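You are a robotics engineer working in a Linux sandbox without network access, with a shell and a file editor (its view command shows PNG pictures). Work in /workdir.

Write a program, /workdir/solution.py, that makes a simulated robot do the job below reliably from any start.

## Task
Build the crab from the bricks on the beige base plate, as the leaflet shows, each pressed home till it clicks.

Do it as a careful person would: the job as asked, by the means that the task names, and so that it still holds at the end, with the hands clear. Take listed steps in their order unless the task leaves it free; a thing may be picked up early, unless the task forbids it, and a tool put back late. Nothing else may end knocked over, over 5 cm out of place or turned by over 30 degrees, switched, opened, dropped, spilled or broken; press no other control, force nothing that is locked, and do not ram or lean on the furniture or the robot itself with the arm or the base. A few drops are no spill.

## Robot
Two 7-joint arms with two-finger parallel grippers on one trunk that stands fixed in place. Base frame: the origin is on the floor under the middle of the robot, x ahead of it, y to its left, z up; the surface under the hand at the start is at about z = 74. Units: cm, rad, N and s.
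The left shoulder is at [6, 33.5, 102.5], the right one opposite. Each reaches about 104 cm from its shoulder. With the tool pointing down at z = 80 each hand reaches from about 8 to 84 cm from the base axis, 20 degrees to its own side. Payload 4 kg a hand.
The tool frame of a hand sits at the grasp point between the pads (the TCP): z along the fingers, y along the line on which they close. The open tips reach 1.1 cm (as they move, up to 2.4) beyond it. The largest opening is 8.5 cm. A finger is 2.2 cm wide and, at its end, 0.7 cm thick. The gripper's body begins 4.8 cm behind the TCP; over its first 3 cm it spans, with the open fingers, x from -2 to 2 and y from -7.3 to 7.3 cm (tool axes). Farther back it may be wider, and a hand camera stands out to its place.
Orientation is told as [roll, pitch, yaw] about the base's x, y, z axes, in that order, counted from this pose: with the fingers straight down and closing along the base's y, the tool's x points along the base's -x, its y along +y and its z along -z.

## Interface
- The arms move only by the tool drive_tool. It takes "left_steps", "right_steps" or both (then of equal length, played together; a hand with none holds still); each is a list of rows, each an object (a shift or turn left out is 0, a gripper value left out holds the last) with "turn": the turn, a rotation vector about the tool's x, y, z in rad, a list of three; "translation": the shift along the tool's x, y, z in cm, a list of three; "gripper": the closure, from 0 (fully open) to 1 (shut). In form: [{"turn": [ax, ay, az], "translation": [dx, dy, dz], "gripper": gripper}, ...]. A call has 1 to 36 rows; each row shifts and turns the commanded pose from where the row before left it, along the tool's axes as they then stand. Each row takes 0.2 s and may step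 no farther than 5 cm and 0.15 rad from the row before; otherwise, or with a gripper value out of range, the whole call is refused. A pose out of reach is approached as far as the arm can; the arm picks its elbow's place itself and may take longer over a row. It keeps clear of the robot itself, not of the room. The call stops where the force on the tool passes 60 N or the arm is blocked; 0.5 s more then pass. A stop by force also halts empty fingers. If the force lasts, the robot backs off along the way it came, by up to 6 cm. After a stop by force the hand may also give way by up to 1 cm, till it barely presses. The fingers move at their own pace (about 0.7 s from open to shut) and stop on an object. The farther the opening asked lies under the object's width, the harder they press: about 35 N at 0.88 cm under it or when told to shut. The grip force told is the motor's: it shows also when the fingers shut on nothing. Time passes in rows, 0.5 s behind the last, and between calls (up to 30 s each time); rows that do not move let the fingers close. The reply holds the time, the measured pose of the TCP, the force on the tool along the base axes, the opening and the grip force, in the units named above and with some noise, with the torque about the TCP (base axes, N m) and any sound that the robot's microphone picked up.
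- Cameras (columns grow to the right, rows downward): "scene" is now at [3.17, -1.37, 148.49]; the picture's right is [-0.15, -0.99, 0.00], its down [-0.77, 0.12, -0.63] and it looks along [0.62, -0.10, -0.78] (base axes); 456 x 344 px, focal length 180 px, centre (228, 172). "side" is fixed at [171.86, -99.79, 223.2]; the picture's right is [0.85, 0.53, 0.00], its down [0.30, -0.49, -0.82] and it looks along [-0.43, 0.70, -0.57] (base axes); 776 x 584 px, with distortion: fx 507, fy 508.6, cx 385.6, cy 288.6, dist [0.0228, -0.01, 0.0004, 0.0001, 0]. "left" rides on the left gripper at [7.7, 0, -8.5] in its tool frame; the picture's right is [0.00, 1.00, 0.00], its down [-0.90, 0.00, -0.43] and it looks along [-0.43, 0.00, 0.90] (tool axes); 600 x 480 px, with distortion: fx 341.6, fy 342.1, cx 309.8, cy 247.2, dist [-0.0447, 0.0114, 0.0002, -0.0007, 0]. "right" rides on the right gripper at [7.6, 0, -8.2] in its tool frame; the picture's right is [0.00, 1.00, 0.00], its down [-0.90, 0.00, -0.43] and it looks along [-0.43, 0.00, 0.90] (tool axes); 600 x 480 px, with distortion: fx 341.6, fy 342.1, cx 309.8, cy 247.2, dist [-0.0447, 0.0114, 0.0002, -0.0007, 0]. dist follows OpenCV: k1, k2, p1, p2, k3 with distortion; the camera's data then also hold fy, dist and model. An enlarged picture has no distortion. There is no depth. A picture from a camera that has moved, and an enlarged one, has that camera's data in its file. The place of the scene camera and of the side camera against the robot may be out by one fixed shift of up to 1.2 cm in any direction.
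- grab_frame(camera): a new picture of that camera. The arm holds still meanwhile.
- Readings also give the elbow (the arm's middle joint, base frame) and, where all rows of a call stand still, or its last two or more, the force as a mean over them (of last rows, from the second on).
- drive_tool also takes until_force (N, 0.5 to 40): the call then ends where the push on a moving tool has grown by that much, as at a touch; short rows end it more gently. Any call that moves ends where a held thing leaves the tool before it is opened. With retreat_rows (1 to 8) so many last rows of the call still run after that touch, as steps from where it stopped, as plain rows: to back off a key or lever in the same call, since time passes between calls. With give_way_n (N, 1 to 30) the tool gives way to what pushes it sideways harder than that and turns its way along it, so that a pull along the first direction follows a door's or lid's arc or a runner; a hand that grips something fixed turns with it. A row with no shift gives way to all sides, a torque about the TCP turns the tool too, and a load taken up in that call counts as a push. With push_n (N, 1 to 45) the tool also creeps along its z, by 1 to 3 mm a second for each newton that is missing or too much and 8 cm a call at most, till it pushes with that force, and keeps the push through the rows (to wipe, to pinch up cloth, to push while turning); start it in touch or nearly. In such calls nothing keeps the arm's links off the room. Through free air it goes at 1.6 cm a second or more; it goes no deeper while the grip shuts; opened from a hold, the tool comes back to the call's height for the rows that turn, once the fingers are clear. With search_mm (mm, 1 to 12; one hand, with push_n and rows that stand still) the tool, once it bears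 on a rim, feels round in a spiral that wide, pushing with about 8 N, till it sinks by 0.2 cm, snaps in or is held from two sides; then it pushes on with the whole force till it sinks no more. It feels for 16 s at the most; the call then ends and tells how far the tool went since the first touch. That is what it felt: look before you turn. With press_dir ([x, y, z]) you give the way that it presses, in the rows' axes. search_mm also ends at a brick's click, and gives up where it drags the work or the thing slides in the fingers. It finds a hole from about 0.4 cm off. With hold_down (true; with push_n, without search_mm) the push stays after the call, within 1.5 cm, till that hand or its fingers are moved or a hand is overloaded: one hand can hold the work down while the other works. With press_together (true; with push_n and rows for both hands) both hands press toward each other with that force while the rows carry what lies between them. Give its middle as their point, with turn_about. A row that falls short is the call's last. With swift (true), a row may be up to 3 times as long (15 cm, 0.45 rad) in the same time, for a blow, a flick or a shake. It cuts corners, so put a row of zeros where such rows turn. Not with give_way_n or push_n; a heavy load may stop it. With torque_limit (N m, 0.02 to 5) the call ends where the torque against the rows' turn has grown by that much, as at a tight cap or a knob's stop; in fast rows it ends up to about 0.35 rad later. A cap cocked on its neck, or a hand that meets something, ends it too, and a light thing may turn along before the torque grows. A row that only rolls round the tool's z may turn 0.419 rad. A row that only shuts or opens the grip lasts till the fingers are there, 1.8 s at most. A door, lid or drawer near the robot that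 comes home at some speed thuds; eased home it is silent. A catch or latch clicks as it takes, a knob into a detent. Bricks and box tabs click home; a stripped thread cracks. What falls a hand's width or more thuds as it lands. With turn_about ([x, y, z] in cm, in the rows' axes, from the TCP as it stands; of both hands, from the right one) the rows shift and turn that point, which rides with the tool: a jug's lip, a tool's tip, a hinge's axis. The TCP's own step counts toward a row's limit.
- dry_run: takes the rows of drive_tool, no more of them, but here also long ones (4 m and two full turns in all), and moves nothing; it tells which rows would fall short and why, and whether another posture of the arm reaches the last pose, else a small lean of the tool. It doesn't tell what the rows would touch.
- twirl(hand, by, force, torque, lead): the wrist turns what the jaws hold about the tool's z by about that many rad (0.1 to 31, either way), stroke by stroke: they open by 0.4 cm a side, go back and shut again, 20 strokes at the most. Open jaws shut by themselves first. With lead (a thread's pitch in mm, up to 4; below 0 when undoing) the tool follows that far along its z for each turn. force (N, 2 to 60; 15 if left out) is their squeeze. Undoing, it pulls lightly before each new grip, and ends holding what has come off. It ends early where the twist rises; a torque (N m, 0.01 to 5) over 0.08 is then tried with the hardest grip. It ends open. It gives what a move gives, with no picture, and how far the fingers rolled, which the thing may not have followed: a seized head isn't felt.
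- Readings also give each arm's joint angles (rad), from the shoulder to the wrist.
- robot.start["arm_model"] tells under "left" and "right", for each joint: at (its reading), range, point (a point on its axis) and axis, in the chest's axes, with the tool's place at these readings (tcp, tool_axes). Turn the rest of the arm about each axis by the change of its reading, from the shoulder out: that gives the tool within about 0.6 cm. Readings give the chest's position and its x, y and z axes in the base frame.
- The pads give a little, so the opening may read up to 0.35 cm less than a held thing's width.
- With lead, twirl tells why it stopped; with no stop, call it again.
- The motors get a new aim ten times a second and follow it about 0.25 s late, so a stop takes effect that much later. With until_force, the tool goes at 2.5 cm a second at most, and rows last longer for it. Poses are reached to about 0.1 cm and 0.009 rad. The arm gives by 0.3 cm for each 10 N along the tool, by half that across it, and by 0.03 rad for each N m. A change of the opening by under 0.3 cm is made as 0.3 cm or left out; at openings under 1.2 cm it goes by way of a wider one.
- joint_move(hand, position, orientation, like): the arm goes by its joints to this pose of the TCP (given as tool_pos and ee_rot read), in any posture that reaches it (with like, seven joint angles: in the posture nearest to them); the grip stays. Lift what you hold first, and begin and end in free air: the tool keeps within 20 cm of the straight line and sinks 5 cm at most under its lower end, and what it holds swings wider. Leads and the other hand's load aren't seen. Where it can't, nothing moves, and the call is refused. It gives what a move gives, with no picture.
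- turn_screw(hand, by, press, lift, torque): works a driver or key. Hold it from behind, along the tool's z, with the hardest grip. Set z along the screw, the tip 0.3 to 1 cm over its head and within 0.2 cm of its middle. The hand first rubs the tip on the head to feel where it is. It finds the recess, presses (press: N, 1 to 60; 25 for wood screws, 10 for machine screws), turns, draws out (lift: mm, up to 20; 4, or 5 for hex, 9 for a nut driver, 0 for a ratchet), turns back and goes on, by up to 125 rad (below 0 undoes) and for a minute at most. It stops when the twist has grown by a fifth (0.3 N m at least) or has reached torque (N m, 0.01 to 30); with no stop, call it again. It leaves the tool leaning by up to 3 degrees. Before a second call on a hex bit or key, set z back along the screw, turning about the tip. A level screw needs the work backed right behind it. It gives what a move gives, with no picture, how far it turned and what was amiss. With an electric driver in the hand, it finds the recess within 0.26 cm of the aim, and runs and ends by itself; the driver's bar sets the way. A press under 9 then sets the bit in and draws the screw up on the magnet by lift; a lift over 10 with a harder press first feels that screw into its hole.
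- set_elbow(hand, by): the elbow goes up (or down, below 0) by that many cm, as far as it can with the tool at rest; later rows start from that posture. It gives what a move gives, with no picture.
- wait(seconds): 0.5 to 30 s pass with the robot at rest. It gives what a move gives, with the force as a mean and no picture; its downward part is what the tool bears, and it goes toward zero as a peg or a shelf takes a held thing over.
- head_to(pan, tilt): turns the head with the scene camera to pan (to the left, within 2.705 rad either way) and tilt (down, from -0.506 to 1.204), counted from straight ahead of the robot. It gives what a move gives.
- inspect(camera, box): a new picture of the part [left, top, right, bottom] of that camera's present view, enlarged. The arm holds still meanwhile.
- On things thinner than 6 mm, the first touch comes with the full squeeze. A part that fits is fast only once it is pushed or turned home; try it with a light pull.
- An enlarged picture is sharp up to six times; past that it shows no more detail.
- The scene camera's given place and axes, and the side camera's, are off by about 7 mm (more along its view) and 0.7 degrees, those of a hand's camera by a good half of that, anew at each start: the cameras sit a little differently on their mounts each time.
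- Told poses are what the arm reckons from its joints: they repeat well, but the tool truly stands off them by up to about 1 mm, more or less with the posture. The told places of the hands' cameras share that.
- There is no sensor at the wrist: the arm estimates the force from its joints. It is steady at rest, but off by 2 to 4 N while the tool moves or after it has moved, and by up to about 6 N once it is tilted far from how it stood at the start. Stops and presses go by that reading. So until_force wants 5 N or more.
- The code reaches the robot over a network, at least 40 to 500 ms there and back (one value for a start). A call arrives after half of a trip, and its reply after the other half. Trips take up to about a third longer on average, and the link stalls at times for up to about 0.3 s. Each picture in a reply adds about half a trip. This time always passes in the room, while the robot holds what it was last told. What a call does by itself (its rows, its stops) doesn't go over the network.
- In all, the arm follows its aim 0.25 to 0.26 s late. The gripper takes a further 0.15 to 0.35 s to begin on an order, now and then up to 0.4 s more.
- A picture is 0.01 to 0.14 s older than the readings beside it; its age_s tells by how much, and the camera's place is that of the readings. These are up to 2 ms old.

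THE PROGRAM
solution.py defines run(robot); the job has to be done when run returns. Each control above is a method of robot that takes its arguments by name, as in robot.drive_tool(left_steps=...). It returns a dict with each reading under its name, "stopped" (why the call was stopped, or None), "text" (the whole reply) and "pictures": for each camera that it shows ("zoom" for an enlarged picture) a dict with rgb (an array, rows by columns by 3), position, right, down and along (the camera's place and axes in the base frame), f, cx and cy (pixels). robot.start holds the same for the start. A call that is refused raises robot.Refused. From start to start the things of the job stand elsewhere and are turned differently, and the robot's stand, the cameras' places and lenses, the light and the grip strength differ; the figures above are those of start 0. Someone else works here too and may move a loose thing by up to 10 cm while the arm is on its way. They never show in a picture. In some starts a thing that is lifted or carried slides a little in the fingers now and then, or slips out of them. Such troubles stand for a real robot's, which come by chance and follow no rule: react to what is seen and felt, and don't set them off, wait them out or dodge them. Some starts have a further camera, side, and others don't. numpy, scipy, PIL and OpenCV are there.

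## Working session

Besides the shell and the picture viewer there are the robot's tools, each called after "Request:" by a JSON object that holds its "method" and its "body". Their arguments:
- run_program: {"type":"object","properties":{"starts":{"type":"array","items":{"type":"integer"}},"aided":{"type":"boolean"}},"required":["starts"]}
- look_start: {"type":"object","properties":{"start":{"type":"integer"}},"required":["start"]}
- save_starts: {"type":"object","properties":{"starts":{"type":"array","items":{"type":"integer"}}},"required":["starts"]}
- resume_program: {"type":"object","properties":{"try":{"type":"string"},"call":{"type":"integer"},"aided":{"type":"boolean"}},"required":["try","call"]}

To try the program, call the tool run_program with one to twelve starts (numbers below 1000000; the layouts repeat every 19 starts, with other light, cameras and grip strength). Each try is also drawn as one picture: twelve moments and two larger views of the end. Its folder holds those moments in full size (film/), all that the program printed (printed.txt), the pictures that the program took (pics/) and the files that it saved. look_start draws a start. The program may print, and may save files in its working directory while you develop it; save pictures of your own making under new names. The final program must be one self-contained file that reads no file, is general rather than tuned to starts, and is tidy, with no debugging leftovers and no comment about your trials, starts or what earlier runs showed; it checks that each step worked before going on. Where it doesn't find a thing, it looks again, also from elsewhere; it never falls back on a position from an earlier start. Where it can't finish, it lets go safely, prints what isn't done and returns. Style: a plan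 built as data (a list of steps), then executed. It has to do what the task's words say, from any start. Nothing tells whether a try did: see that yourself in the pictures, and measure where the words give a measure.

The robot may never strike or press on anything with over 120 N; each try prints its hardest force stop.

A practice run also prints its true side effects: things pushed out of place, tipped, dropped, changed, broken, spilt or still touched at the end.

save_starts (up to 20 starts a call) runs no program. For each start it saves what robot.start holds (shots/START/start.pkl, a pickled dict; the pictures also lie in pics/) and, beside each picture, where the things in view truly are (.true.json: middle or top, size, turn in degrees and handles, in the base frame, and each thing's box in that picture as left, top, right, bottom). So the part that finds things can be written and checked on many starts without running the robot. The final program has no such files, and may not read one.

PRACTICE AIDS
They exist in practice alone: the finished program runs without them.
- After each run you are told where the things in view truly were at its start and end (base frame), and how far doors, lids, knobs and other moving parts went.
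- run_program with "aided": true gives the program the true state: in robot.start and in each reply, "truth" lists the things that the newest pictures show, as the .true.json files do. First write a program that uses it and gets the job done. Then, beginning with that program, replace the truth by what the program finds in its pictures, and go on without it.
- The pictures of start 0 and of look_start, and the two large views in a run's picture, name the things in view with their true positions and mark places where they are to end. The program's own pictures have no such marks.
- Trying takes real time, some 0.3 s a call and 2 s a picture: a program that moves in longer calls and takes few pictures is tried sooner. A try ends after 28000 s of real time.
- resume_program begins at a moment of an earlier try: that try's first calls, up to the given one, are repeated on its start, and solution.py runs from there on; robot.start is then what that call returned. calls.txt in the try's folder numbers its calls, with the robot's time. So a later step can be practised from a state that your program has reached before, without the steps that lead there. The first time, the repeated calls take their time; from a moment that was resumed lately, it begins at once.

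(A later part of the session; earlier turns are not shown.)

Request:
{"method": "run_program", "body": {"starts": [11,12,14,15], "aided": true}}

```text
start 11: the program ran to its end; ended at 1394 s after 694 calls; force stops 0; side effects: none; picture: runs/024_start11/film.png
truly, at the start (base frame, cm): beige base plate middle [73.7, -9.5, 74.5], turned -93.0 degrees; white two-by-four brick middle [71.2, 28.6, 75.2], turned 95.0 degrees; white two-by-four brick middle [71.9, 12.0, 75.2], turned -105.0 degrees; red two-by-three sloped brick middle [58.7, -50.9, 75.2], turned -114.0 degrees; red two-by-three sloped brick middle [79.0, 14.8, 75.2], turned -78.0 degrees; red two-by-three sloped brick middle [79.6, -28.0, 75.2], turned 111.0 degrees; red two-by-three sloped brick middle [64.8, -46.2, 75.2], turned -93.0 degrees; orange two-by-four brick middle [82.4, 6.6, 75.2], turned -54.0 degrees; orange two-by-four brick middle [52.7, -1.3, 75.2], turned 106.0 degrees; orange two-by-two sloped brick middle [59.2, -27.8, 75.2], turned 97.0 degrees; orange two-by-two sloped brick middle [73.1, 20.7, 75.2], turned -77.0 degrees; red two-by-six brick middle [71.3, -28.7, 75.2], turned -103.0 degrees; red two-by-six brick middle [65.0, -33.3, 75.2], turned -90.0 degrees; red two-by-six brick middle [64.7, 11.2, 75.2], turned -98.0 degrees; red two-by-four brick middle [85.5, 19.9, 75.2], turned 75.0 degrees; red two-by-four sloped brick middle [65.0, 24.3, 75.2], turned 15.0 degrees
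truly, at the end (base frame, cm): beige base plate middle [60.4, -10.9, 74.5], turned -113.0 degrees; white two-by-four brick middle [60.4, -10.9, 75.8], turned 67.0 degrees; white two-by-four brick middle [66.3, -13.5, 75.8], turned -113.0 degrees; red two-by-three sloped brick middle [62.7, -5.8, 75.8], turned 67.0 degrees; red two-by-three sloped brick middle [58.2, -16.1, 75.8], turned -113.0 degrees; red two-by-three sloped brick middle [64.1, -18.6, 75.8], turned -113.0 degrees; red two-by-three sloped brick middle [68.5, -8.3, 75.8], turned 67.0 degrees; orange two-by-four brick middle [57.9, -4.6, 75.8], turned -23.0 degrees; orange two-by-four brick middle [54.1, -13.4, 75.8], turned -23.0 degrees; orange two-by-two sloped brick middle [56.5, -4.0, 77.7], turned 157.0 degrees; orange two-by-two sloped brick middle [52.6, -12.8, 77.7], turned 157.0 degrees; red two-by-six brick middle [63.4, -12.2, 77.7], turned -23.0 degrees; red two-by-six brick middle [64.6, -9.3, 77.7], turned -23.0 degrees; red two-by-six brick middle [62.1, -15.1, 77.7], turned 157.0 degrees; red two-by-four brick middle [64.8, -12.8, 79.7], turned -23.0 degrees; red two-by-four sloped brick middle [63.5, -15.8, 79.7], turned -113.0 degrees
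trying again, as the fingers missed the red 2x3 sloped brick
trying again, as the red 2x3 sloped brick is not where it was seen
trying again, as the red 2x3 sloped brick slipped out of the fingers
trying again, as something lies where the red 2x3 sloped brick was to go
trying again, as the red 2x3 sloped brick slipped out of the fingers
trying again, as the fingers met something beside the orange 2x2 sloped brick
trying again, as the fingers met something beside the orange 2x2 sloped brick
trying again, as the fingers met something beside the orange 2x2 sloped brick
trying again, as the red 2x6 brick slipped out of the fingers
trying again, as the red 2x4 sloped brick slipped out of the fingers
trying again, as the red 2x4 sloped brick slipped out of the fingers
trying again, as the black round brick slipped out of the fingers

start 12: the program ran to its end; ended at 1623 s after 803 calls; force stops 0; side effects: none; picture: runs/024_start12/film.png
truly, at the start (base frame, cm): beige base plate middle [69.8, -8.3, 74.5], turned -105.0 degrees; white two-by-four brick middle [71.2, 25.7, 75.2], turned 83.0 degrees; white two-by-four brick middle [71.8, 10.2, 75.2], turned -92.0 degrees; red two-by-three sloped brick middle [54.8, -51.1, 75.2], turned -123.0 degrees; red two-by-three sloped brick middle [79.3, 19.7, 75.2], turned -97.0 degrees; red two-by-three sloped brick middle [78.9, -29.5, 75.2], turned 87.0 degrees; red two-by-three sloped brick middle [63.7, -48.4, 75.2], turned -105.0 degrees; orange two-by-four brick middle [81.3, 9.3, 75.2], turned -66.0 degrees; orange two-by-four brick middle [56.4, 8.8, 75.2], turned 95.0 degrees; orange two-by-two sloped brick middle [57.6, -24.3, 75.2], turned 98.0 degrees; orange two-by-two sloped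 brick middle [70.6, 16.8, 75.2], turned -86.0 degrees; red two-by-six brick middle [70.9, -33.8, 75.2], turned -96.0 degrees; red two-by-six brick middle [64.5, -34.1, 75.2], turned -86.0 degrees; red two-by-six brick middle [65.0, 16.5, 75.2], turned -99.0 degrees; red two-by-four brick middle [82.6, 28.6, 75.2], turned 76.0 degrees; red two-by-four sloped brick middle [63.0, 30.8, 75.2], turned 4.0 degrees
truly, at the end (base frame, cm): beige base plate middle [59.3, -6.0, 74.5], turned -104.0 degrees; white two-by-four brick middle [65.6, -7.5, 75.8], turned 76.0 degrees; white two-by-four brick middle [59.3, -6.0, 75.8], turned -104.0 degrees; red two-by-three sloped brick middle [58.0, -11.5, 75.8], turned -104.0 degrees; red two-by-three sloped brick middle [64.2, -13.0, 75.8], turned -104.0 degrees; red two-by-three sloped brick middle [60.7, -0.6, 75.8], turned 76.0 degrees; red two-by-three sloped brick middle [66.9, -2.1, 75.8], turned 76.0 degrees; orange two-by-four brick middle [53.5, -9.6, 75.8], turned -14.0 degrees; orange two-by-four brick middle [55.8, -0.2, 75.8], turned 166.0 degrees; orange two-by-two sloped brick middle [54.2, 0.1, 77.7], turned 166.0 degrees; orange two-by-two sloped brick middle [52.0, -9.2, 77.7], turned 166.0 degrees; red two-by-six brick middle [61.7, -9.9, 77.7], turned -14.0 degrees; red two-by-six brick middle [62.4, -6.8, 77.7], turned -14.0 degrees; red two-by-six brick middle [63.2, -3.7, 77.7], turned 166.0 degrees; red two-by-four brick middle [64.0, -7.2, 79.6], turned -14.0 degrees; red two-by-four sloped brick middle [63.3, -10.2, 79.7], turned -104.0 degrees
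trying again, as a red 2x3 sloped brick is missing
trying again, as the orange 2x4 brick slipped out of the fingers
trying again, as the red 2x6 brick slipped out of the fingers
trying again, as the fingers missed the red 2x6 brick
trying again, as the red 2x6 brick slipped out of the fingers
trying again, as the white 2x2 brick slipped out of the fingers
trying again, as the black round brick did not go home
trying again, as the black round brick slipped out of the fingers

start 14: the program ran to its end; ended at 1607 s after 733 calls; force stops 0; side effects: none; picture: runs/024_start14/film.png
truly, at the start (base frame, cm): beige base plate middle [70.7, -11.9, 74.5], turned -101.0 degrees; white two-by-four brick middle [71.2, 25.6, 75.2], turned 101.0 degrees; white two-by-four brick middle [71.5, 9.2, 75.2], turned -115.0 degrees; red two-by-three sloped brick middle [54.0, -41.1, 75.2], turned -71.0 degrees; red two-by-three sloped brick middle [80.0, 19.2, 75.2], turned -106.0 degrees; red two-by-three sloped brick middle [83.5, -27.7, 75.2], turned 106.0 degrees; red two-by-three sloped brick middle [61.5, -43.6, 75.2], turned -100.0 degrees; orange two-by-four brick middle [79.7, 7.2, 75.2], turned -77.0 degrees; orange two-by-four brick middle [59.2, 6.4, 75.2], turned 95.0 degrees; orange two-by-two sloped brick middle [59.0, -26.7, 75.2], turned 117.0 degrees; orange two-by-two sloped brick middle [74.2, 17.6, 75.2], turned -94.0 degrees; red two-by-six brick middle [71.0, -31.4, 75.2], turned -81.0 degrees; red two-by-six brick middle [64.5, -34.4, 75.2], turned -93.0 degrees; red two-by-six brick middle [65.0, 10.8, 75.2], turned -96.0 degrees; red two-by-four brick middle [88.8, 17.9, 75.2], turned 93.0 degrees; red two-by-four sloped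 brick middle [62.5, 25.5, 75.2], turned -8.0 degrees
truly, at the end (base frame, cm): beige base plate middle [58.6, -11.5, 74.5], turned -106.0 degrees; white two-by-four brick middle [64.8, -13.2, 75.8], turned 74.0 degrees; white two-by-four brick middle [58.6, -11.5, 75.8], turned -106.0 degrees; red two-by-three sloped brick middle [66.3, -7.9, 75.8], turned 74.0 degrees; red two-by-three sloped brick middle [63.3, -18.6, 75.8], turned -106.0 degrees; red two-by-three sloped brick middle [57.1, -16.9, 75.8], turned -106.0 degrees; red two-by-three sloped brick middle [60.1, -6.1, 75.8], turned 74.0 degrees; orange two-by-four brick middle [52.7, -14.8, 75.8], turned -16.0 degrees; orange two-by-four brick middle [55.3, -5.6, 75.8], turned 164.0 degrees; orange two-by-two sloped brick middle [53.8, -5.2, 77.7], turned 164.0 degrees; orange two-by-two sloped brick middle [51.2, -14.4, 77.7], turned 164.0 degrees; red two-by-six brick middle [61.7, -12.4, 77.7], turned -16.0 degrees; red two-by-six brick middle [62.6, -9.3, 77.7], turned 164.0 degrees; red two-by-six brick middle [60.8, -15.5, 77.7], turned 164.0 degrees; red two-by-four brick middle [63.2, -12.8, 79.7], turned 164.0 degrees; red two-by-four sloped brick middle [62.4, -15.9, 79.7], turned -106.0 degrees
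trying again, as the fingers missed the white 2x4 brick
trying again, as the white 2x4 brick is not where it was seen
trying again, as the red 2x3 sloped brick slipped out of the fingers
trying again, as the orange 2x2 sloped brick slipped out of the fingers
trying again, as the red 2x6 brick slipped out of the fingers
trying again, as the red 2x6 brick slipped out of the fingers
trying again, as the fingers missed the red 2x6 brick
trying again, as the red 2x4 brick slipped out of the fingers
trying again, as the white 2x2 brick slipped out of the fingers

start 15: the program ran to its end; ended at 2014 s after 877 calls; force stops 0; side effects: toy crab on the floor; picture: runs/024_start15/film.png
truly, at the start (base frame, cm): beige base plate middle [73.8, -10.3, 74.5], turned -106.0 degrees; white two-by-four brick middle [72.6, 28.7, 75.2], turned 95.0 degrees; white two-by-four brick middle [72.6, 11.3, 75.2], turned -90.0 degrees; red two-by-three sloped brick middle [59.2, -42.9, 75.2], turned -88.0 degrees; red two-by-three sloped brick middle [78.9, 16.7, 75.2], turned -118.0 degrees; red two-by-three sloped brick middle [78.4, -34.9, 75.2], turned 105.0 degrees; red two-by-three sloped brick middle [75.5, -48.6, 75.2], turned -85.0 degrees; orange two-by-four brick middle [86.6, 9.5, 75.2], turned -80.0 degrees; orange two-by-four brick middle [56.4, 7.2, 75.2], turned 81.0 degrees; orange two-by-two sloped brick middle [52.8, -26.0, 75.2], turned 116.0 degrees; orange two-by-two sloped brick middle [71.8, 19.4, 75.2], turned -87.0 degrees; red two-by-six brick middle [71.1, -30.4, 75.2], turned -99.0 degrees; red two-by-six brick middle [65.0, -33.3, 75.2], turned -90.0 degrees; red two-by-six brick middle [66.5, 15.4, 75.2], turned -90.0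 degrees; red two-by-four brick middle [87.6, 24.3, 75.2], turned 121.0 degrees; red two-by-four sloped brick middle [63.5, 27.6, 75.2], turned -21.0 degrees
truly, at the end (base frame, cm): beige base plate middle [61.9, -12.1, 74.5], turned -114.0 degrees; white two-by-four brick middle [67.7, -14.7, 75.8], turned 66.0 degrees; white two-by-four brick middle [61.9, -12.1, 75.8], turned -114.0 degrees; red two-by-three sloped brick middle [65.4, -19.8, 75.8], turned -114.0 degrees; red two-by-three sloped brick middle [59.6, -17.1, 75.8], turned -114.0 degrees; red two-by-three sloped brick middle [64.2, -7.0, 75.8], turned 66.0 degrees; red two-by-three sloped brick middle [70.0, -9.6, 75.8], turned 65.0 degrees; orange two-by-four brick middle [55.5, -14.4, 75.8], turned -25.0 degrees; orange two-by-four brick middle [59.5, -5.7, 75.8], turned -24.0 degrees; orange two-by-two sloped brick middle [58.1, -5.0, 77.7], turned 155.0 degrees; orange two-by-two sloped brick middle [54.1, -13.8, 77.7], turned 155.0 degrees; red two-by-six brick middle [64.8, -13.4, 77.7], turned -24.0 degrees; red two-by-six brick middle [66.1, -10.5, 77.7], turned -25.0 degrees; red two-by-six brick middle [63.5, -16.3, 77.7], turned 155.0 degrees; red two-by-four brick middle [66.3, -14.1, 79.7], turned 155.0 degrees; red two-by-four sloped brick middle [67.6, -11.1, 79.6], turned 66.0 degrees
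trying again, as the red 2x3 sloped brick has slid in the fingers
trying again, as the red 2x3 sloped brick slipped out of the fingers
trying again, as the fingers missed the red 2x3 sloped brick
trying again, as the red 2x3 sloped brick slipped out of the fingers
trying again, as the orange 2x4 brick slipped out of the fingers
trying again, as the orange 2x2 sloped brick has slid in the fingers
trying again, as the red 2x6 brick slipped out of the fingers
trying again, as the red 2x6 brick slipped out of the fingers
trying again, as the red 2x4 sloped brick slipped out of the fingers
trying again, as the red 2x4 sloped brick slipped out of the fingers
trying again, as the white 2x2 brick slipped out of the fingers
trying again, as the white 2x2 brick slipped out of the fingers
trying again, as a white 2x2 brick is missing
trying again, as a white 2x2 brick is missing
trying again, as a white 2x2 brick is missing
trying again, as a white 2x2 brick is missing
trying again, as a white 2x2 brick is missing
trying again, as a white 2x2 brick is missing
trying again, as a white 2x2 brick is missing
trying again, as a white 2x2 brick is missing
trying again, as a white 2x2 brick is missing
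trying again, as a white 2x2 brick is missing
trying again, as a white 2x2 brick is missing
giving up, as the same step failed 12 times
not done: the white 2x2 brick of step 11
not done: the black round brick of step 12
not done: the black round brick of step 12
```

```bash
cd /workdir; dev/R runs/024_start11 runs/024_start12 runs/024_start14 runs/024_start15 2>&1 | cut -c1-170 | head -120; grep -h DROP runs/024_start*/log.txt | wc -l
```

```text
runs/024_start11 t 1394 grip 29.8 Fmax 30 ['end #694 1902s real, cpu 193']
  clicks 11111111111111111111 presses 00000000000110000000 rings 11111111111111111111
   0 #74 DROP in lower_to_seat row 1 of 2 white 2x4
   2 #118 the fingers missed the red 2x3 sloped; #121 the red 2x3 sloped is not where it was seen
   3 #148 DROP in pass_over row 15 of 26 red 2x3 sloped; #149 the red 2x3 sloped slipped out of the fingers; #163 something lies where the red 2x3 sloped was to go
   5 #219 DROP in pass_over row 1 of 9 red 2x3 sloped; #220 the red 2x3 sloped slipped out of the fingers
   7 #282 the fingers met something beside the orange 2x2 sloped; #289 the fingers met something beside the orange 2x2 sloped; #296 the fingers met something beside the o
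   12 #430 DROP in pass_over row 3 of 10 red 2x6; #431 the red 2x6 slipped out of the fingers
   14 #510 DROP in pass_over row 31 of 36 red 2x4 sloped; #511 the red 2x4 sloped slipped out of the fingers
   15 left#551; #552 the red 2x4 sloped slipped out of the fingers
   18 #628 DROP in lower_to_seat row 1 of 2 black round
   19 #645 DROP in pass_over row 6 of 9 black round; #646 the black round slipped out of the fingers
runs/024_start12 t 1623 grip 19.8 Fmax 42 ['end #803 2304s real, cpu 221']
  clicks 11111111111111111111 presses 11000111000111210000 rings 11111111111111111121
   1 #105 DROP in lower_to_seat row 2 of 6 white 2x4
   5 #205 a red 2x3 sloped is missing
   7 #280 DROP in pass_over row 11 of 13 orange 2x4; #281 the orange 2x4 slipped out of the fingers
   12 #444 DROP in lower_to_seat row 6 of 7 red 2x6; #445 the red 2x6 slipped out of the fingers; #457 the fingers missed the red 2x6; left#469; #470 the red 2x6 slipped 
   16 #630 DROP in pass_over row 6 of 10 white 2x2; #631 the white 2x2 slipped out of the fingers
   18 #713 the black round did not go home
   19 #754 DROP in pass_over row 2 of 6 black round; #755 the black round slipped out of the fingers
runs/024_start14 t 1607 grip 33.7 Fmax 27 ['end #733 2091s real, cpu 268']
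  clicks 11111111111111111111 presses 00000000000110000000 rings 11111111111111111111
   0 #54 the fingers missed the white 2x4; #59 the white 2x4 is not where it was seen
   4 #168 DROP in pass_over row 8 of 12 red 2x3 sloped; #169 the red 2x3 sloped slipped out of the fingers
   8 #282 DROP in pass_over row 6 of 10 orange 2x2 sloped; #283 the orange 2x2 sloped slipped out of the fingers
   11 #368 DROP in pass_over row 10 of 14 red 2x6; #369 the red 2x6 slipped out of the fingers
   12 #453 DROP in lower_to_seat row 2 of 6 red 2x6; #454 the red 2x6 slipped out of the fingers; left#465; #466 the fingers missed the red 2x6
   13 #516 DROP in pass_over row 9 of 14 red 2x4; #517 the red 2x4 slipped out of the fingers
   16 #611 DROP in lower_to_seat row 2 of 6 white 2x2
   17 thud#625; #626 DROP in pass_over row 7 of 11 white 2x2; #627 the white 2x2 slipped out of the fingers
runs/024_start15 t 2014 grip 43.4 Fmax 36 ['end #877 2500s real, cpu 360']
  clicks 111111111111111110 presses 000000000001100000 rings 111111112211111110
   3 #138 DROP in lower_to_seat row 1 of 6 red 2x3 sloped; #139 the red 2x3 sloped has slid in the fingers
   4 #169 DROP in pass_over row 4 of 9 red 2x3 sloped; #170 the red 2x3 sloped slipped out of the fingers; #182 the fingers missed the red 2x3 sloped
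   5 #236 DROP in pass_over row 7 of 8 red 2x3 sloped; #237 the red 2x3 sloped slipped out of the fingers
   7 #302 DROP in pass_over row 6 of 9 orange 2x4; #303 the orange 2x4 slipped out of the fingers
   8 #343 DROP in lower_to_seat row 1 of 2 orange 2x2 sloped; #343 the orange 2x2 sloped has slid in the fingers
   9 #375 DROP in pass_over row 1 of 4 red 2x6; #376 the red 2x6 slipped out of the fingers
   12 left#462; #463 the red 2x6 slipped out of the fingers
   13 #526 DROP in lower_to_seat row 1 of 2 red 2x4
   14 #543 DROP in pass_over row 7 of 12 red 2x4 sloped; #544 the red 2x4 sloped slipped out of the fingers
   15 #585 DROP in pass_over row 3 of 8 red 2x4 sloped; #586 the red 2x4 sloped slipped out of the fingers
   16 #617 DROP in pass_over row 5 of 9 white 2x2; #618 the white 2x2 slipped out of the fingers
   17 thud#655; #656 DROP in pass_over row 8 of 11 white 2x2; #657 the white 2x2 slipped out of the fingers; #675 a white 2x2 is missing; #695 a white 2x2 is missing; #71
30
```

View /workdir/runs/024_start11/film.png

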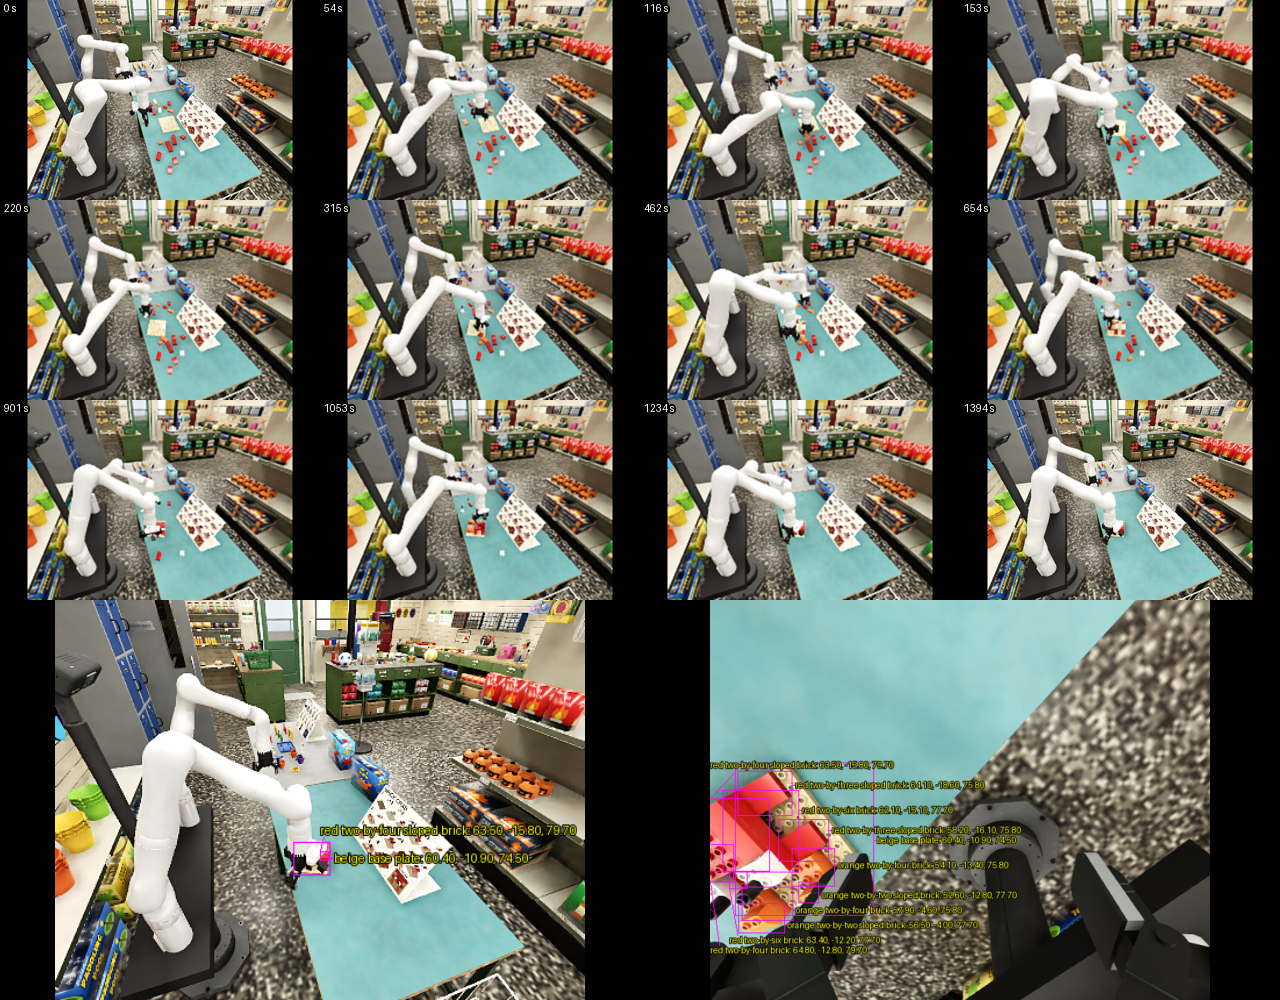

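```bash
cd /workdir && cat dev/S; echo; echo ---- 11; dev/S 270 310 runs/024_start11 | cut -c1-210
```

```text
#!/bin/bash
# short log: S [from_call] [to_call] [run]
R=${3:-$(ls -d /workdir/runs/* | tail -1)}
python - "$R" "${1:-0}" "${2:-99999}" <<'P'
import sys,re
n=0
for l in open(sys.argv[1]+'/log.txt'):
    m=re.match(r'    \.(\d+)',l) or re.search(r'#(\d+)',l)
    if m: n=int(m.group(1))
    if int(sys.argv[2])<=n<=int(sys.argv[3]) and not l.startswith(('> look_closely','< look_at','> sight','> check_seat')):
        l=l.replace(' brick','').replace('the force on the tool change','touch').replace(', ',' ').replace('    .','.').replace('[ ','[')
        l=re.sub(r'(?<![\d])0\.(\d)',r'.\1',re.sub(r' +',' ',l))
        print(l.rstrip()[:170])
P

---- 11
.270 578 r 5 [58.95 -4.67 78.07] [.003 .002 2.736] F [-.4 -.3 .5] w 3.16 29.8 touch
< lower_to_seat (58.96 -4.65 77.62 y-23.2 t.0)
> find_studs step5[6] (58.96 -4.65 77.62 y-23.2 t.0) #270 700s
.271 583 r 24 [59.05 -4.65 77.95] [.002 .004 2.736] F [2.5 .1 3.1] w 3.16 30.0
< find_studs True
.272 585 r 4 [59.04 -4.66 77.94] [.0 .003 2.737] F [2.7 1.1 13.1] w 3.16 30.4
.273 586 r 4 [59.03 -4.67 77.65] [.004 .003 2.737] F [3.7 .9 16.8] w 3.16 30.1 heard: click
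.274 587 r 2 [58.99 -4.68 77.65] [.002 .003 2.737] F [.8 .9 .2] w 3.16 29.7
> stand_back step5[6] #274 717s
.275 589 r 3 [58.97 -4.63 80.15] [.002 .003 2.737] F [-.3 2.5 -.1] w 4.05 .2
.276 590 r 4 [58.98 -4.64 82.72] [.002 .003 2.737] F [.8 .7 -.5] w 6.03 .0
 fit beige base plate (61.50 -11.06 74.06 y-113.2 t.1) d [.066 .136 .009 -0. -.001 .002] o.70 e1285
 fit beige base plate (61.50 -11.06 74.06 y-113.2 t.1) d [0. 0. 0. -0. -0. 0.] o.70 e1285
 fit orange 2x4 (58.97 -4.76 74.71 y-23.2 t.2) d [-0. .004 .015 -.003 -.001 -.001] o.80 e153
< stand_back [-.002 .003 .015 -.003 -.002 -.001]
== state 277 built 7
> take step5[7] #277 721s
> set_aside orange 2x2 sloped(59.15 -27.91 74.05 y96.9 t.0) [orange 2x4(63.56 -25.95 74.07 y112.0 t.1)] #277 721s
> pick right orange 2x2 sloped(59.15 -27.91 74.05 y96.9 t.0) grip(59.19 -28.21 77.03 y-83.1 t.0)w3.16 #277 721s
.278 593 r 9 [59.2 -28.21 86.05] [-.002 -.002 1.695] F [-.8 1.7 .0] w 5.45 .0
 saw #279 3 of 13 plate (61.49 -11.00 74.02 y-113.1 t.1)
.280 596 r 4 [59.21 -28.18 79.28] [-.002 -.002 1.697] F [1.0 .6 -1.4] w 4.44 .2
.281 598 r 6 [59.29 -28.17 78.06] [-.004 -.002 1.697] F [-.2 .3 2.5] w 4.44 .0 touch
.282 599 r 2 [59.26 -28.24 82.07] [-.002 .0 1.697] F [-.3 2.3 -2.0] w 4.44 .2
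!! trying again as the fingers met something beside the orange 2x2 sloped
> look_at_work #282 730s
.283 601 r 7 [60.34 -8.27 88.0] [.002 .004 1.976] F [.5 .2 -.2] w 8.53 .0
 saw #284 1 of 13 plate (61.52 -11.03 74.05 y-113.2 t.1)
== state 284 built 7
> take step5[7] #284 733s
> set_aside orange 2x2 sloped(59.20 -27.90 74.09 y97.0 t.1) [orange 2x4(63.56 -25.95 74.07 y112.0 t.1)] #284 733s
> pick right orange 2x2 sloped(59.20 -27.90 74.09 y97.0 t.1) grip(59.24 -28.20 77.07 y-83.0 t.1)w3.16 #284 733s
.285 603 r 7 [59.18 -28.27 86.02] [.0 -.002 1.688] F [.1 2.1 -.5] w 5.45 .1
 saw #286 3 of 13 plate (61.48 -10.99 74.03 y-113.1 t.1)
.287 606 r 4 [59.12 -28.27 79.31] [.002 -.002 1.69] F [-1.5 1.3 .5] w 4.44 .1
.288 608 r 6 [59.31 -28.13 77.5] [-.005 -.004 1.688] F [.9 .6 .3] w 4.44 .1 touch
.289 609 r 1 [59.22 -28.13 81.42] [.002 -.002 1.687] F [-1.5 1.2 -1.3] w 4.44 .0
!! trying again as the fingers met something beside the orange 2x2 sloped
> look_at_work #289 741s
.290 611 r 7 [60.33 -8.12 87.93] [.009 .002 1.972] F [.1 1.0 .1] w 8.53 .1
 saw #291 1 of 13 plate (61.53 -11.02 74.06 y-113.1 t.1)
== state 291 built 7
> take step5[7] #291 744s
> set_aside orange 2x2 sloped(59.18 -27.87 74.10 y96.9 t.1) [orange 2x4(63.56 -25.95 74.07 y112.0 t.1)] #291 744s
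> pick right orange 2x2 sloped(59.18 -27.87 74.10 y96.9 t.1) grip(59.21 -28.17 77.08 y-83.1 t.1)w3.16 #291 744s
.292 614 r 7 [59.22 -28.18 86.01] [.007 .002 1.693] F [.3 .6 .5] w 5.45 .0
 saw #293 3 of 13 plate (61.49 -11.00 74.06 y-113.1 t.0)
.294 616 r 4 [59.14 -28.22 79.36] [.009 .003 1.693] F [-1.7 1.6 -1.7] w 4.44 .1
.295 618 r 6 [59.27 -28.1 77.47] [-.005 .0 1.693] F [-1.5 2.4 2.7] w 4.44 .1 touch
.296 619 r 1 [59.28 -28.16 81.51] [-.005 .0 1.693] F [-.6 .7 .3] w 4.44 .1
!! trying again as the fingers met something beside the orange 2x2 sloped
> look_at_work #296 751s
.297 621 r 7 [60.39 -8.26 88.06] [.003 .0 1.974] F [.4 .9 -.3] w 8.53 .0
 saw #298 1 of 13 plate (61.50 -11.05 74.07 y-113.2 t.1)
== state 298 built 7
> take step5[7] #298 754s
> set_aside orange 2x2 sloped(59.19 -27.88 74.10 y96.9 t.1) [orange 2x4(63.56 -25.95 74.07 y112.0 t.1)] #298 754s
> pick right orange 2x2 sloped(59.19 -27.88 74.10 y96.9 t.1) grip(59.22 -28.18 77.08 y-83.1 t.1)w3.16 #298 754s
.299 624 r 7 [59.27 -28.37 86.1] [.002 -.005 1.69] F [.6 .0 .7] w 5.45 .1
 saw #300 3 of 13 plate (61.49 -11.00 74.02 y-113.1 t.1)
.301 627 r 4 [59.24 -28.22 79.33] [.002 -.005 1.69] F [.0 -.5 -.9] w 4.44 .0
.302 628 r 6 [59.26 -28.2 77.02] [.002 -.005 1.69] F [-1.3 1.7 -.6] w 4.44 .0
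.303 630 r 1 [59.26 -28.19 77.02] [.002 -.005 1.69] F [-1.2 1.7 -.5] w 3.16 29.6
> put_down [orange 2x4(63.56 -25.95 74.07 y112.0 t.1),place for handing over(53.00 4.50 74.06 y.0 t.0)] #303 763s
.304 632 r 7 [61.48 -43.44 80.06] [.005 -.005 1.567] F [.5 .2 .4] w 3.16 29.4
.305 635 r 12 [61.53 -43.27 77.31] [-.001 -.002 1.569] F [-.7 -.1 .0] w 3.16 29.3 touch
.306 637 r 4 [61.46 -43.27 80.3] [-.001 -.002 1.569] F [.9 -.1 -.6] w 4.44 .0
> pick right orange 2x4(63.56 -25.95 74.07 y112.0 t.1) grip(63.56 -25.94 77.06 y112.0 t.1)w3.16 #306 770s
.307 643 r 27 [63.53 -25.92 85.99] [.001 -.002 -1.183] F [.3 -1.0 1.5] w 5.45 .1
 saw #308 2 of 13
.309 646 r 4 [63.86 -25.9 79.24] [-.001 -.002 -1.091] F [.7 .0 -.6] w 4.44 .0
.310 648 r 6 [63.9 -25.97 77.12] [-.001 -.002 -1.091] F [-1.1 .5 3.2] w 4.44 .0
```

```bash
cd /workdir && echo ---- 15; dev/S 645 662 runs/024_start15 | cut -c1-210; echo ---- 14; dev/S 618 630 runs/024_start14 | cut -c1-210
```

```text
---- 15
.645 1455 r 4 [63.34 -9.17 81.47] [-.005 -.002 2.716] F [3.0 1.5 10.1] w 3.16 43.8 heard: click
.646 1456 r 1 [63.26 -9.19 81.46] [-.004 -.002 2.716] F [-.1 .3 2.6] w 3.16 43.9
> stand_back step11[16] #646 1892s
.647 1458 r 3 [63.31 -9.17 84.03] [-.004 -.002 2.716] F [-.1 1.2 1.2] w 4.04 .1
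.648 1459 r 4 [63.34 -9.18 86.46] [-.007 .002 2.716] F [.7 .5 1.3] w 6.04 .0
 fit beige base plate (61.94 -11.99 74.05 y-115.4 t.1) d [.07 -.004 .002 0. -.003 .003] o.72 e1367
 fit beige base plate (61.94 -11.99 74.05 y-115.4 t.1) d [0. -0. -0. -0. -0. -0.] o.72 e1368
 fit white 2x2 (63.30 -9.10 78.55 y-25.4 t.1) d [.002 0. .017 .002 .004 -.001] o.88 e96
< stand_back [.002 .001 .017 -0. .004 -.001]
== state 649 built 17
> take step11[17] #649 1899s
> pick right white 2x2(67.43 -42.42 74.04 y70.1 t.1) grip(67.43 -42.42 77.02 y-19.9 t.1)w3.16 #649 1899s
.650 1463 r 10 [67.24 -42.48 85.85] [-.004 -.007 2.787] F [1.1 1.0 1.3] w 5.44 .0
 saw #651 1 of 3
.652 1466 r 4 [67.53 -42.3 79.11] [-.002 -.007 2.787] F [1.3 -.2 1.0] w 4.44 .0
.653 1468 r 6 [67.69 -42.25 77.08] [-.005 .002 2.796] F [1.3 .3 1.8] w 4.44 .0
.654 1469 r 1 [67.66 -42.25 77.07] [.002 .005 2.798] F [1.2 .0 1.9] w 3.16 43.4
> lower_to_seat step11[17] #654 1911s
.655 1472 r 13 [60.42 -14.88 85.09] [-.005 .005 2.697] F [-1.4 .5 1.6] w 4.32 .1 heard: thud thud
.656 1474 r 1 [60.42 -14.89 85.08] [-.005 .005 2.697] F [-1.4 .5 1.6] w .0 35.6
!! DROP in pass_over row 8 of 11 white 2x2
.657 1475 r 1 [60.42 -14.89 85.08] [-.005 .005 2.697] F [-1.4 .2 1.4] w .0 35.4
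!! trying again as the white 2x2 slipped out of the fingers
== state 657 built 17
> recover #657 1919s
.658 1478 r 8 [62.0 -20.49 89.01] [.006 -.002 1.807] F [-.2 1.0 2.0] w 8.52 .0
 saw #659 1 of 2 plate (62.12 -12.06 74.03 y-115.3 t.1)
.660 1483 r 17 [61.97 -20.53 89.02] [.0 .001 -2.373] F [.7 -.1 1.9] w 8.52 .0
 saw #661 1 of 2 plate (62.04 -12.05 74.04 y-115.4 t.1)
.662 1488 r 17 [61.98 -20.52 89.08] [.0 .0 -.274] F [1.4 .8 .9] w 8.52 .1
---- 14
.618 1350 r 4 [59.83 -8.61 87.3] [-.002 .004 -.255] F [.2 1.2 -1.6] w 6.04 .0
 fit beige base plate (58.94 -11.66 74.07 y-104.7 t.1) d [.043 -.074 -.019 0. .002 .008] o.62 e1083
 fit beige base plate (58.94 -11.66 74.07 y-104.7 t.1) d [-0. 0. -0. 0. 0. 0.] o.62 e1082
 fit white 2x2 (59.72 -8.55 78.64 y-14.8 t.0) d [-.037 .014 .098 -0. -.002 -.003] o.84 e92
< stand_back [-.039 .004 .098 0. -.002 -.003]
== state 619 built 17
> take step11[17] #619 1749s
> pick right white 2x2(78.23 -35.69 74.12 y60.2 t.0) grip(78.14 -35.68 77.10 y150.2 t2.3)w3.16 #619 1750s
.620 1354 r 10 [77.6 -35.76 86.17] [.016 -.035 -.523] F [-.2 1.6 -1.4] w 5.43 .1
 saw #621 1 of 3
.622 1356 r 4 [77.97 -35.75 79.58] [.017 -.04 -.538] F [.0 .5 -1.1] w 4.45 .1
.623 1358 r 6 [78.16 -35.57 77.05] [.017 -.04 -.538] F [.4 1.0 -.3] w 4.45 .1
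.624 1360 r 1 [78.17 -35.57 77.1] [.017 -.04 -.538] F [.4 .9 -.1] w 3.16 34.0
> put_down step=step11[17] #624 1758s
.625 1364 r 13 [69.3 -21.03 80.24] [-.005 -.037 -.004] F [-.9 .3 .1] w 4.36 .2 heard: thud
.626 1365 r 1 [69.3 -21.03 80.25] [-.005 -.037 -.004] F [-.7 .2 -.2] w .0 25.9
!! DROP in pass_over row 7 of 11 white 2x2
.627 1366 r 1 [69.3 -21.03 80.25] [-.005 -.037 -.004] F [-.8 .3 .0] w .0 25.6
!! trying again as the white 2x2 slipped out of the fingers
== state 627 built 17
> recover #627 1764s
.628 1368 r 6 [72.46 -26.1 89.15] [.003 -.002 -.392] F [.3 1.1 -1.3] w 8.52 .0
 saw #629 0 of 2
.630 1373 r 17 [72.45 -26.06 89.1] [.004 .002 -2.489] F [.7 -.1 -1.3] w 8.52 .0
```

```bash
cd /workdir && echo ---- 11; dev/S 546 553 runs/024_start11 | cut -c1-150; echo ---- 12; dev/S 450 471 runs/024_start12 | grep -v saw | cut -c1-150; echo ---- 14; dev/S 460 467 runs/024_start14 | cut -c1-150; echo --- 15;  dev/S 455 464 runs/024_start15 | cut -c1-150
```

```text
---- 11
.546 1097 l 7 [64.63 24.26 85.34] [.009 -.009 -2.881] F [-1.2 .8 -.3] w 8.48 .0
 saw #547 4 of 5
.548 1100 l 4 [64.53 24.25 78.4] [.009 -.007 -2.883] F [-1.2 1.1 .0] w 7.69 .0
.549 1101 l 5 [64.77 24.18 76.44] [-.004 .0 -2.883] F [-.7 -.1 .5] w 7.69 .1
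.550 1103 l 1 [64.8 24.26 76.49] [-.004 .0 -2.883] F [-.8 -.4 .2] w 6.36 29.6
> put_down step=step10[15] #550 1463s
.551 1106 l 17 [58.95 6.7 80.04] [.005 .002 1.761] F [-.4 -.4 -1.0] w .88 1.8 the held thing left the tool stopped in row 14
.552 1107 l 1 [58.98 6.75 80.03] [.005 .002 1.765] F [-.4 .5 -.9] w .0 21.7
!! trying again as the red 2x4 sloped slipped out of the fingers
== state 552 built 15
> recover #552 1469s
.553 1110 l 13 [60.88 12.17 89.06] [-.003 -.002 .127] F [-.9 1.4 .4] w 8.48 .0
---- 12
.450 893 r 16 [61.68 -13.07 89.05] [.002 .002 1.932] F [-.7 .5 1.2] w 8.51 .1
 stray red 2x6(61.52 -13.19 77.07 y-16.6 t.6) [-0. .01 1. ]
 truth {'centre': [58.0 -14.3 75.8] 'yaw': -107.0 'tilt': 0 'foot_top_z': [74.6 77.0]}
 truth {'centre': [64.1 -16.2 75.8] 'yaw': -107.0 'tilt': 0 'foot_top_z': [74.6 77.0]}
 truth {'centre': [61.2 -3.6 75.8] 'yaw': 73.0 'tilt': 0 'foot_top_z': [74.6 77.0]}
 truth {'centre': [67.3 -5.4 75.8] 'yaw': 73.0 'tilt': 0 'foot_top_z': [74.6 77.0]}
 truth {'centre': [61.6 -13.2 78.1] 'yaw': -17.0 'tilt': 0 'foot_top_z': [77.0 79.3]}
 truth {'centre': [62.7 -9.9 77.7] 'yaw': -17.0 'tilt': 0 'foot_top_z': [76.6 78.9]}
 truth {'centre': [63.6 -6.8 77.7] 'yaw': 163.0 'tilt': 0 'foot_top_z': [76.6 78.9]}
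> righting_grip red 2x6(61.52 -13.19 77.07 y-16.6 t.6) #451 1163s
< righting_grip [right,grip(61.52 -13.23 81.37 y163.4 t.6)w2.53]
.452 911 r 31 [61.45 -13.37 90.25] [.005 .007 -.288] F [-1.3 .2 .3] w 4.81 .0
.454 912 r 4 [61.48 -13.23 82.21] [.005 .006 -.289] F [-1.3 .8 .6] w 3.8 .0
.455 914 r 3 [61.53 -13.16 81.39] [.018 .0 -.29] F [.6 -.2 1.3] w 3.8 .1
.456 915 r 1 [61.61 -13.23 81.54] [.018 -.002 -.29] F [-.4 .4 3.2] w .0 15.2
.457 916 r 3 [61.51 -13.25 85.42] [.016 .0 -.29] F [.4 1.8 .9] w 3.88 .1
!! trying again as the fingers missed the red 2x6
== state 457 built 12
> recover #457 1185s
.458 918 r 3 [61.51 -13.2 88.94] [.002 .002 -.147] F [1.1 -.4 1.1] w 8.51 .0
.460 923 r 17 [61.54 -13.22 88.99] [-.005 -.003 -2.252] F [-.4 1.7 -.2] w 8.51 .0
.462 928 r 17 [61.55 -13.14 88.94] [.002 .002 1.936] F [-.8 1.1 .2] w 8.51 .1
 stray red 2x6(62.43 -10.33 76.91 y-15.1 t1.4) [-0. .03 1. ]
 truth {'centre': [58.8 -11.8 75.8] 'yaw': -105.0 'tilt': 0 'foot_top_z': [74.6 77.0]}
 truth {'centre': [65.0 -13.5 75.8] 'yaw': -105.0 'tilt': 0 'foot_top_z': [74.6 77.0]}
 truth {'centre': [61.7 -1.0 75.8] 'yaw': 75.0 'tilt': 0 'foot_top_z': [74.6 77.0]}
 truth {'centre': [67.9 -2.7 75.8] 'yaw': 75.0 'tilt': 0 'foot_top_z': [74.6 77.0]}
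 truth {'centre': [62.5 -10.4 78.0] 'yaw': -15.0 'tilt': 1 'foot_top_z': [76.8 79.2]}
 truth {'centre': [63.4 -7.3 77.7] 'yaw': -15.0 'tilt': 0 'foot_top_z': [76.6 78.9]}
 truth {'centre': [64.2 -4.2 77.7] 'yaw': 165.0 'tilt': 0 'foot_top_z': [76.6 78.9]}
> righting_grip red 2x6(62.43 -10.33 76.91 y-15.1 t1.4) #463 1207s
< righting_grip [right,grip(62.41 -10.44 81.21 y164.9 t1.4)w2.53]
.464 946 r 31 [62.35 -10.68 90.15] [.023 .007 -.258] F [-.7 .7 .3] w 4.81 .0
.466 947 r 4 [62.41 -10.4 82.19] [.023 .007 -.26] F [-.9 .6 .4] w 3.8 .0
.467 949 r 3 [62.49 -10.51 81.09] [.024 -.002 -.26] F [-.8 2.1 .3] w 3.8 .1
.468 950 r 1 [62.47 -10.47 81.19] [.026 -.002 -.26] F [.3 2.2 2.8] w 2.56 19.7
> put_down #468 1225s
.469 952 r 7 [60.04 -23.08 81.69] [.0 .002 -.52] F [-.7 -.1 1.2] w .0 15.7 the held thing left the tool stopped in row 7 (
.470 953 r 1 [60.01 -23.07 81.64] [-.002 .002 -.518] F [-1.1 .5 1.2] w .0 15.4
!! trying again as the red 2x6 slipped out of the fingers
== state 470 built 12
> recover #470 1232s
.471 955 r 4 [61.14 -17.11 89.06] [-.002 -.003 -.213] F [-1.0 1.1 1.3] w 8.47 .0
---- 14
 saw #460 2 of 7 plate (58.90 -11.35 74.11 y-103.0 t.2)
 stray red 2x6(61.27 -15.26 77.02 y166.3 t.7) [0. -.01 1. ]
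 truth {'centre': [66.5 -7.3 75.8] 'yaw': 77.0 'tilt': 0 'foot_top_z': [74.6 77.0]}
 truth {'centre': [64.0 -18.3 75.8] 'yaw': -103.0 'tilt': 0 'foot_top_z': [74.6 77.0]}
 truth {'centre': [57.8 -16.9 75.8] 'yaw': -103.0 'tilt': 0 'foot_top_z': [74.6 77.0]}
 truth {'centre': [60.2 -5.9 75.8] 'yaw': 77.0 'tilt': 0 'foot_top_z': [74.6 77.0]}
 truth {'centre': [62.1 -12.1 77.7] 'yaw': -13.0 'tilt': 0 'foot_top_z': [76.6 78.9]}
 truth {'centre': [62.8 -9.0 77.7] 'yaw': 167.0 'tilt': 1 'foot_top_z': [76.6 78.9]}
 truth {'centre': [61.4 -15.3 78.1] 'yaw': 167.0 'tilt': 0 'foot_top_z': [77.0 79.3]}
> righting_grip red 2x6(61.27 -15.26 77.02 y166.3 t.7) #460 1235s
< righting_grip [right,grip(61.27 -15.32 81.32 y-13.7 t.7)w2.53]
.461 1015 r 9 [61.25 -15.42 90.26] [-.009 -.001 2.906] F [.2 1.7 -1.4] w 4.84 .1
.463 1017 r 4 [61.29 -15.34 82.34] [-.009 -.001 2.906] F [.0 .7 -.6] w 3.83 .0
.464 1018 r 3 [61.32 -15.3 81.44] [-.009 -.001 2.906] F [-.5 .0 .5] w 3.83 .2
.465 1020 r 1 [61.36 -15.21 81.66] [-.011 .001 2.906] F [-.3 -.4 .5] w .0 25.2 the held thing left the tool stopped in row 1 (
.466 1022 r 3 [61.34 -15.24 85.72] [-.012 .002 2.906] F [1.3 .3 -1.6] w 3.87 .0
!! trying again as the fingers missed the red 2x6
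== state 466 built 12
> recover #466 1257s
.467 1025 r 9 [61.27 -15.25 89.07] [-.004 .002 1.899] F [.2 -.2 -2.0] w 8.52 .1
--- 15
> take step8[12] #455 1277s
> pick left red 2x6(66.59 14.60 74.07 y-85.1 t.0) grip(66.59 14.60 77.05 y94.9 t.0)w3.16 #455 1277s
.456 1023 r 9 [49.85 -36.0 93.98] [.0 -.002 -.819] F [.4 .6 .3] w 6.0 .0
.457 1025 l 9 [66.43 14.46 86.03] [-.002 .0 -1.485] F [.9 -1.9 1.9] w 5.44 .1
 saw #458 2 of 8
.459 1028 l 4 [66.37 14.44 79.33] [-.002 .0 -1.494] F [.4 -.8 .2] w 4.44 .1
.460 1030 l 6 [66.57 14.62 77.09] [-.002 -.002 -1.485] F [1.0 -1.6 2.6] w 4.44 .1
.461 1032 l 1 [66.57 14.63 77.11] [-.002 -.002 -1.485] F [1.0 -1.5 2.9] w 3.16 43.8
> put_down step=step8[12] #461 1288s
.462 1034 l 12 [61.32 8.34 80.49] [.0 .002 -2.22] F [-.9 -.8 1.4] w .0 33.5 the held thing left the tool stopped in row 7 (
.463 1035 l 1 [61.31 8.36 80.52] [.0 .002 -2.22] F [.3 .2 1.3] w .0 33.3
!! trying again as the red 2x6 slipped out of the fingers
== state 463 built 12
> recover #463 1292s
.464 1036 l 4 [64.04 11.58 89.05] [-.002 -.002 -1.946] F [.7 -2.3 1.2] w 8.52 .0
```

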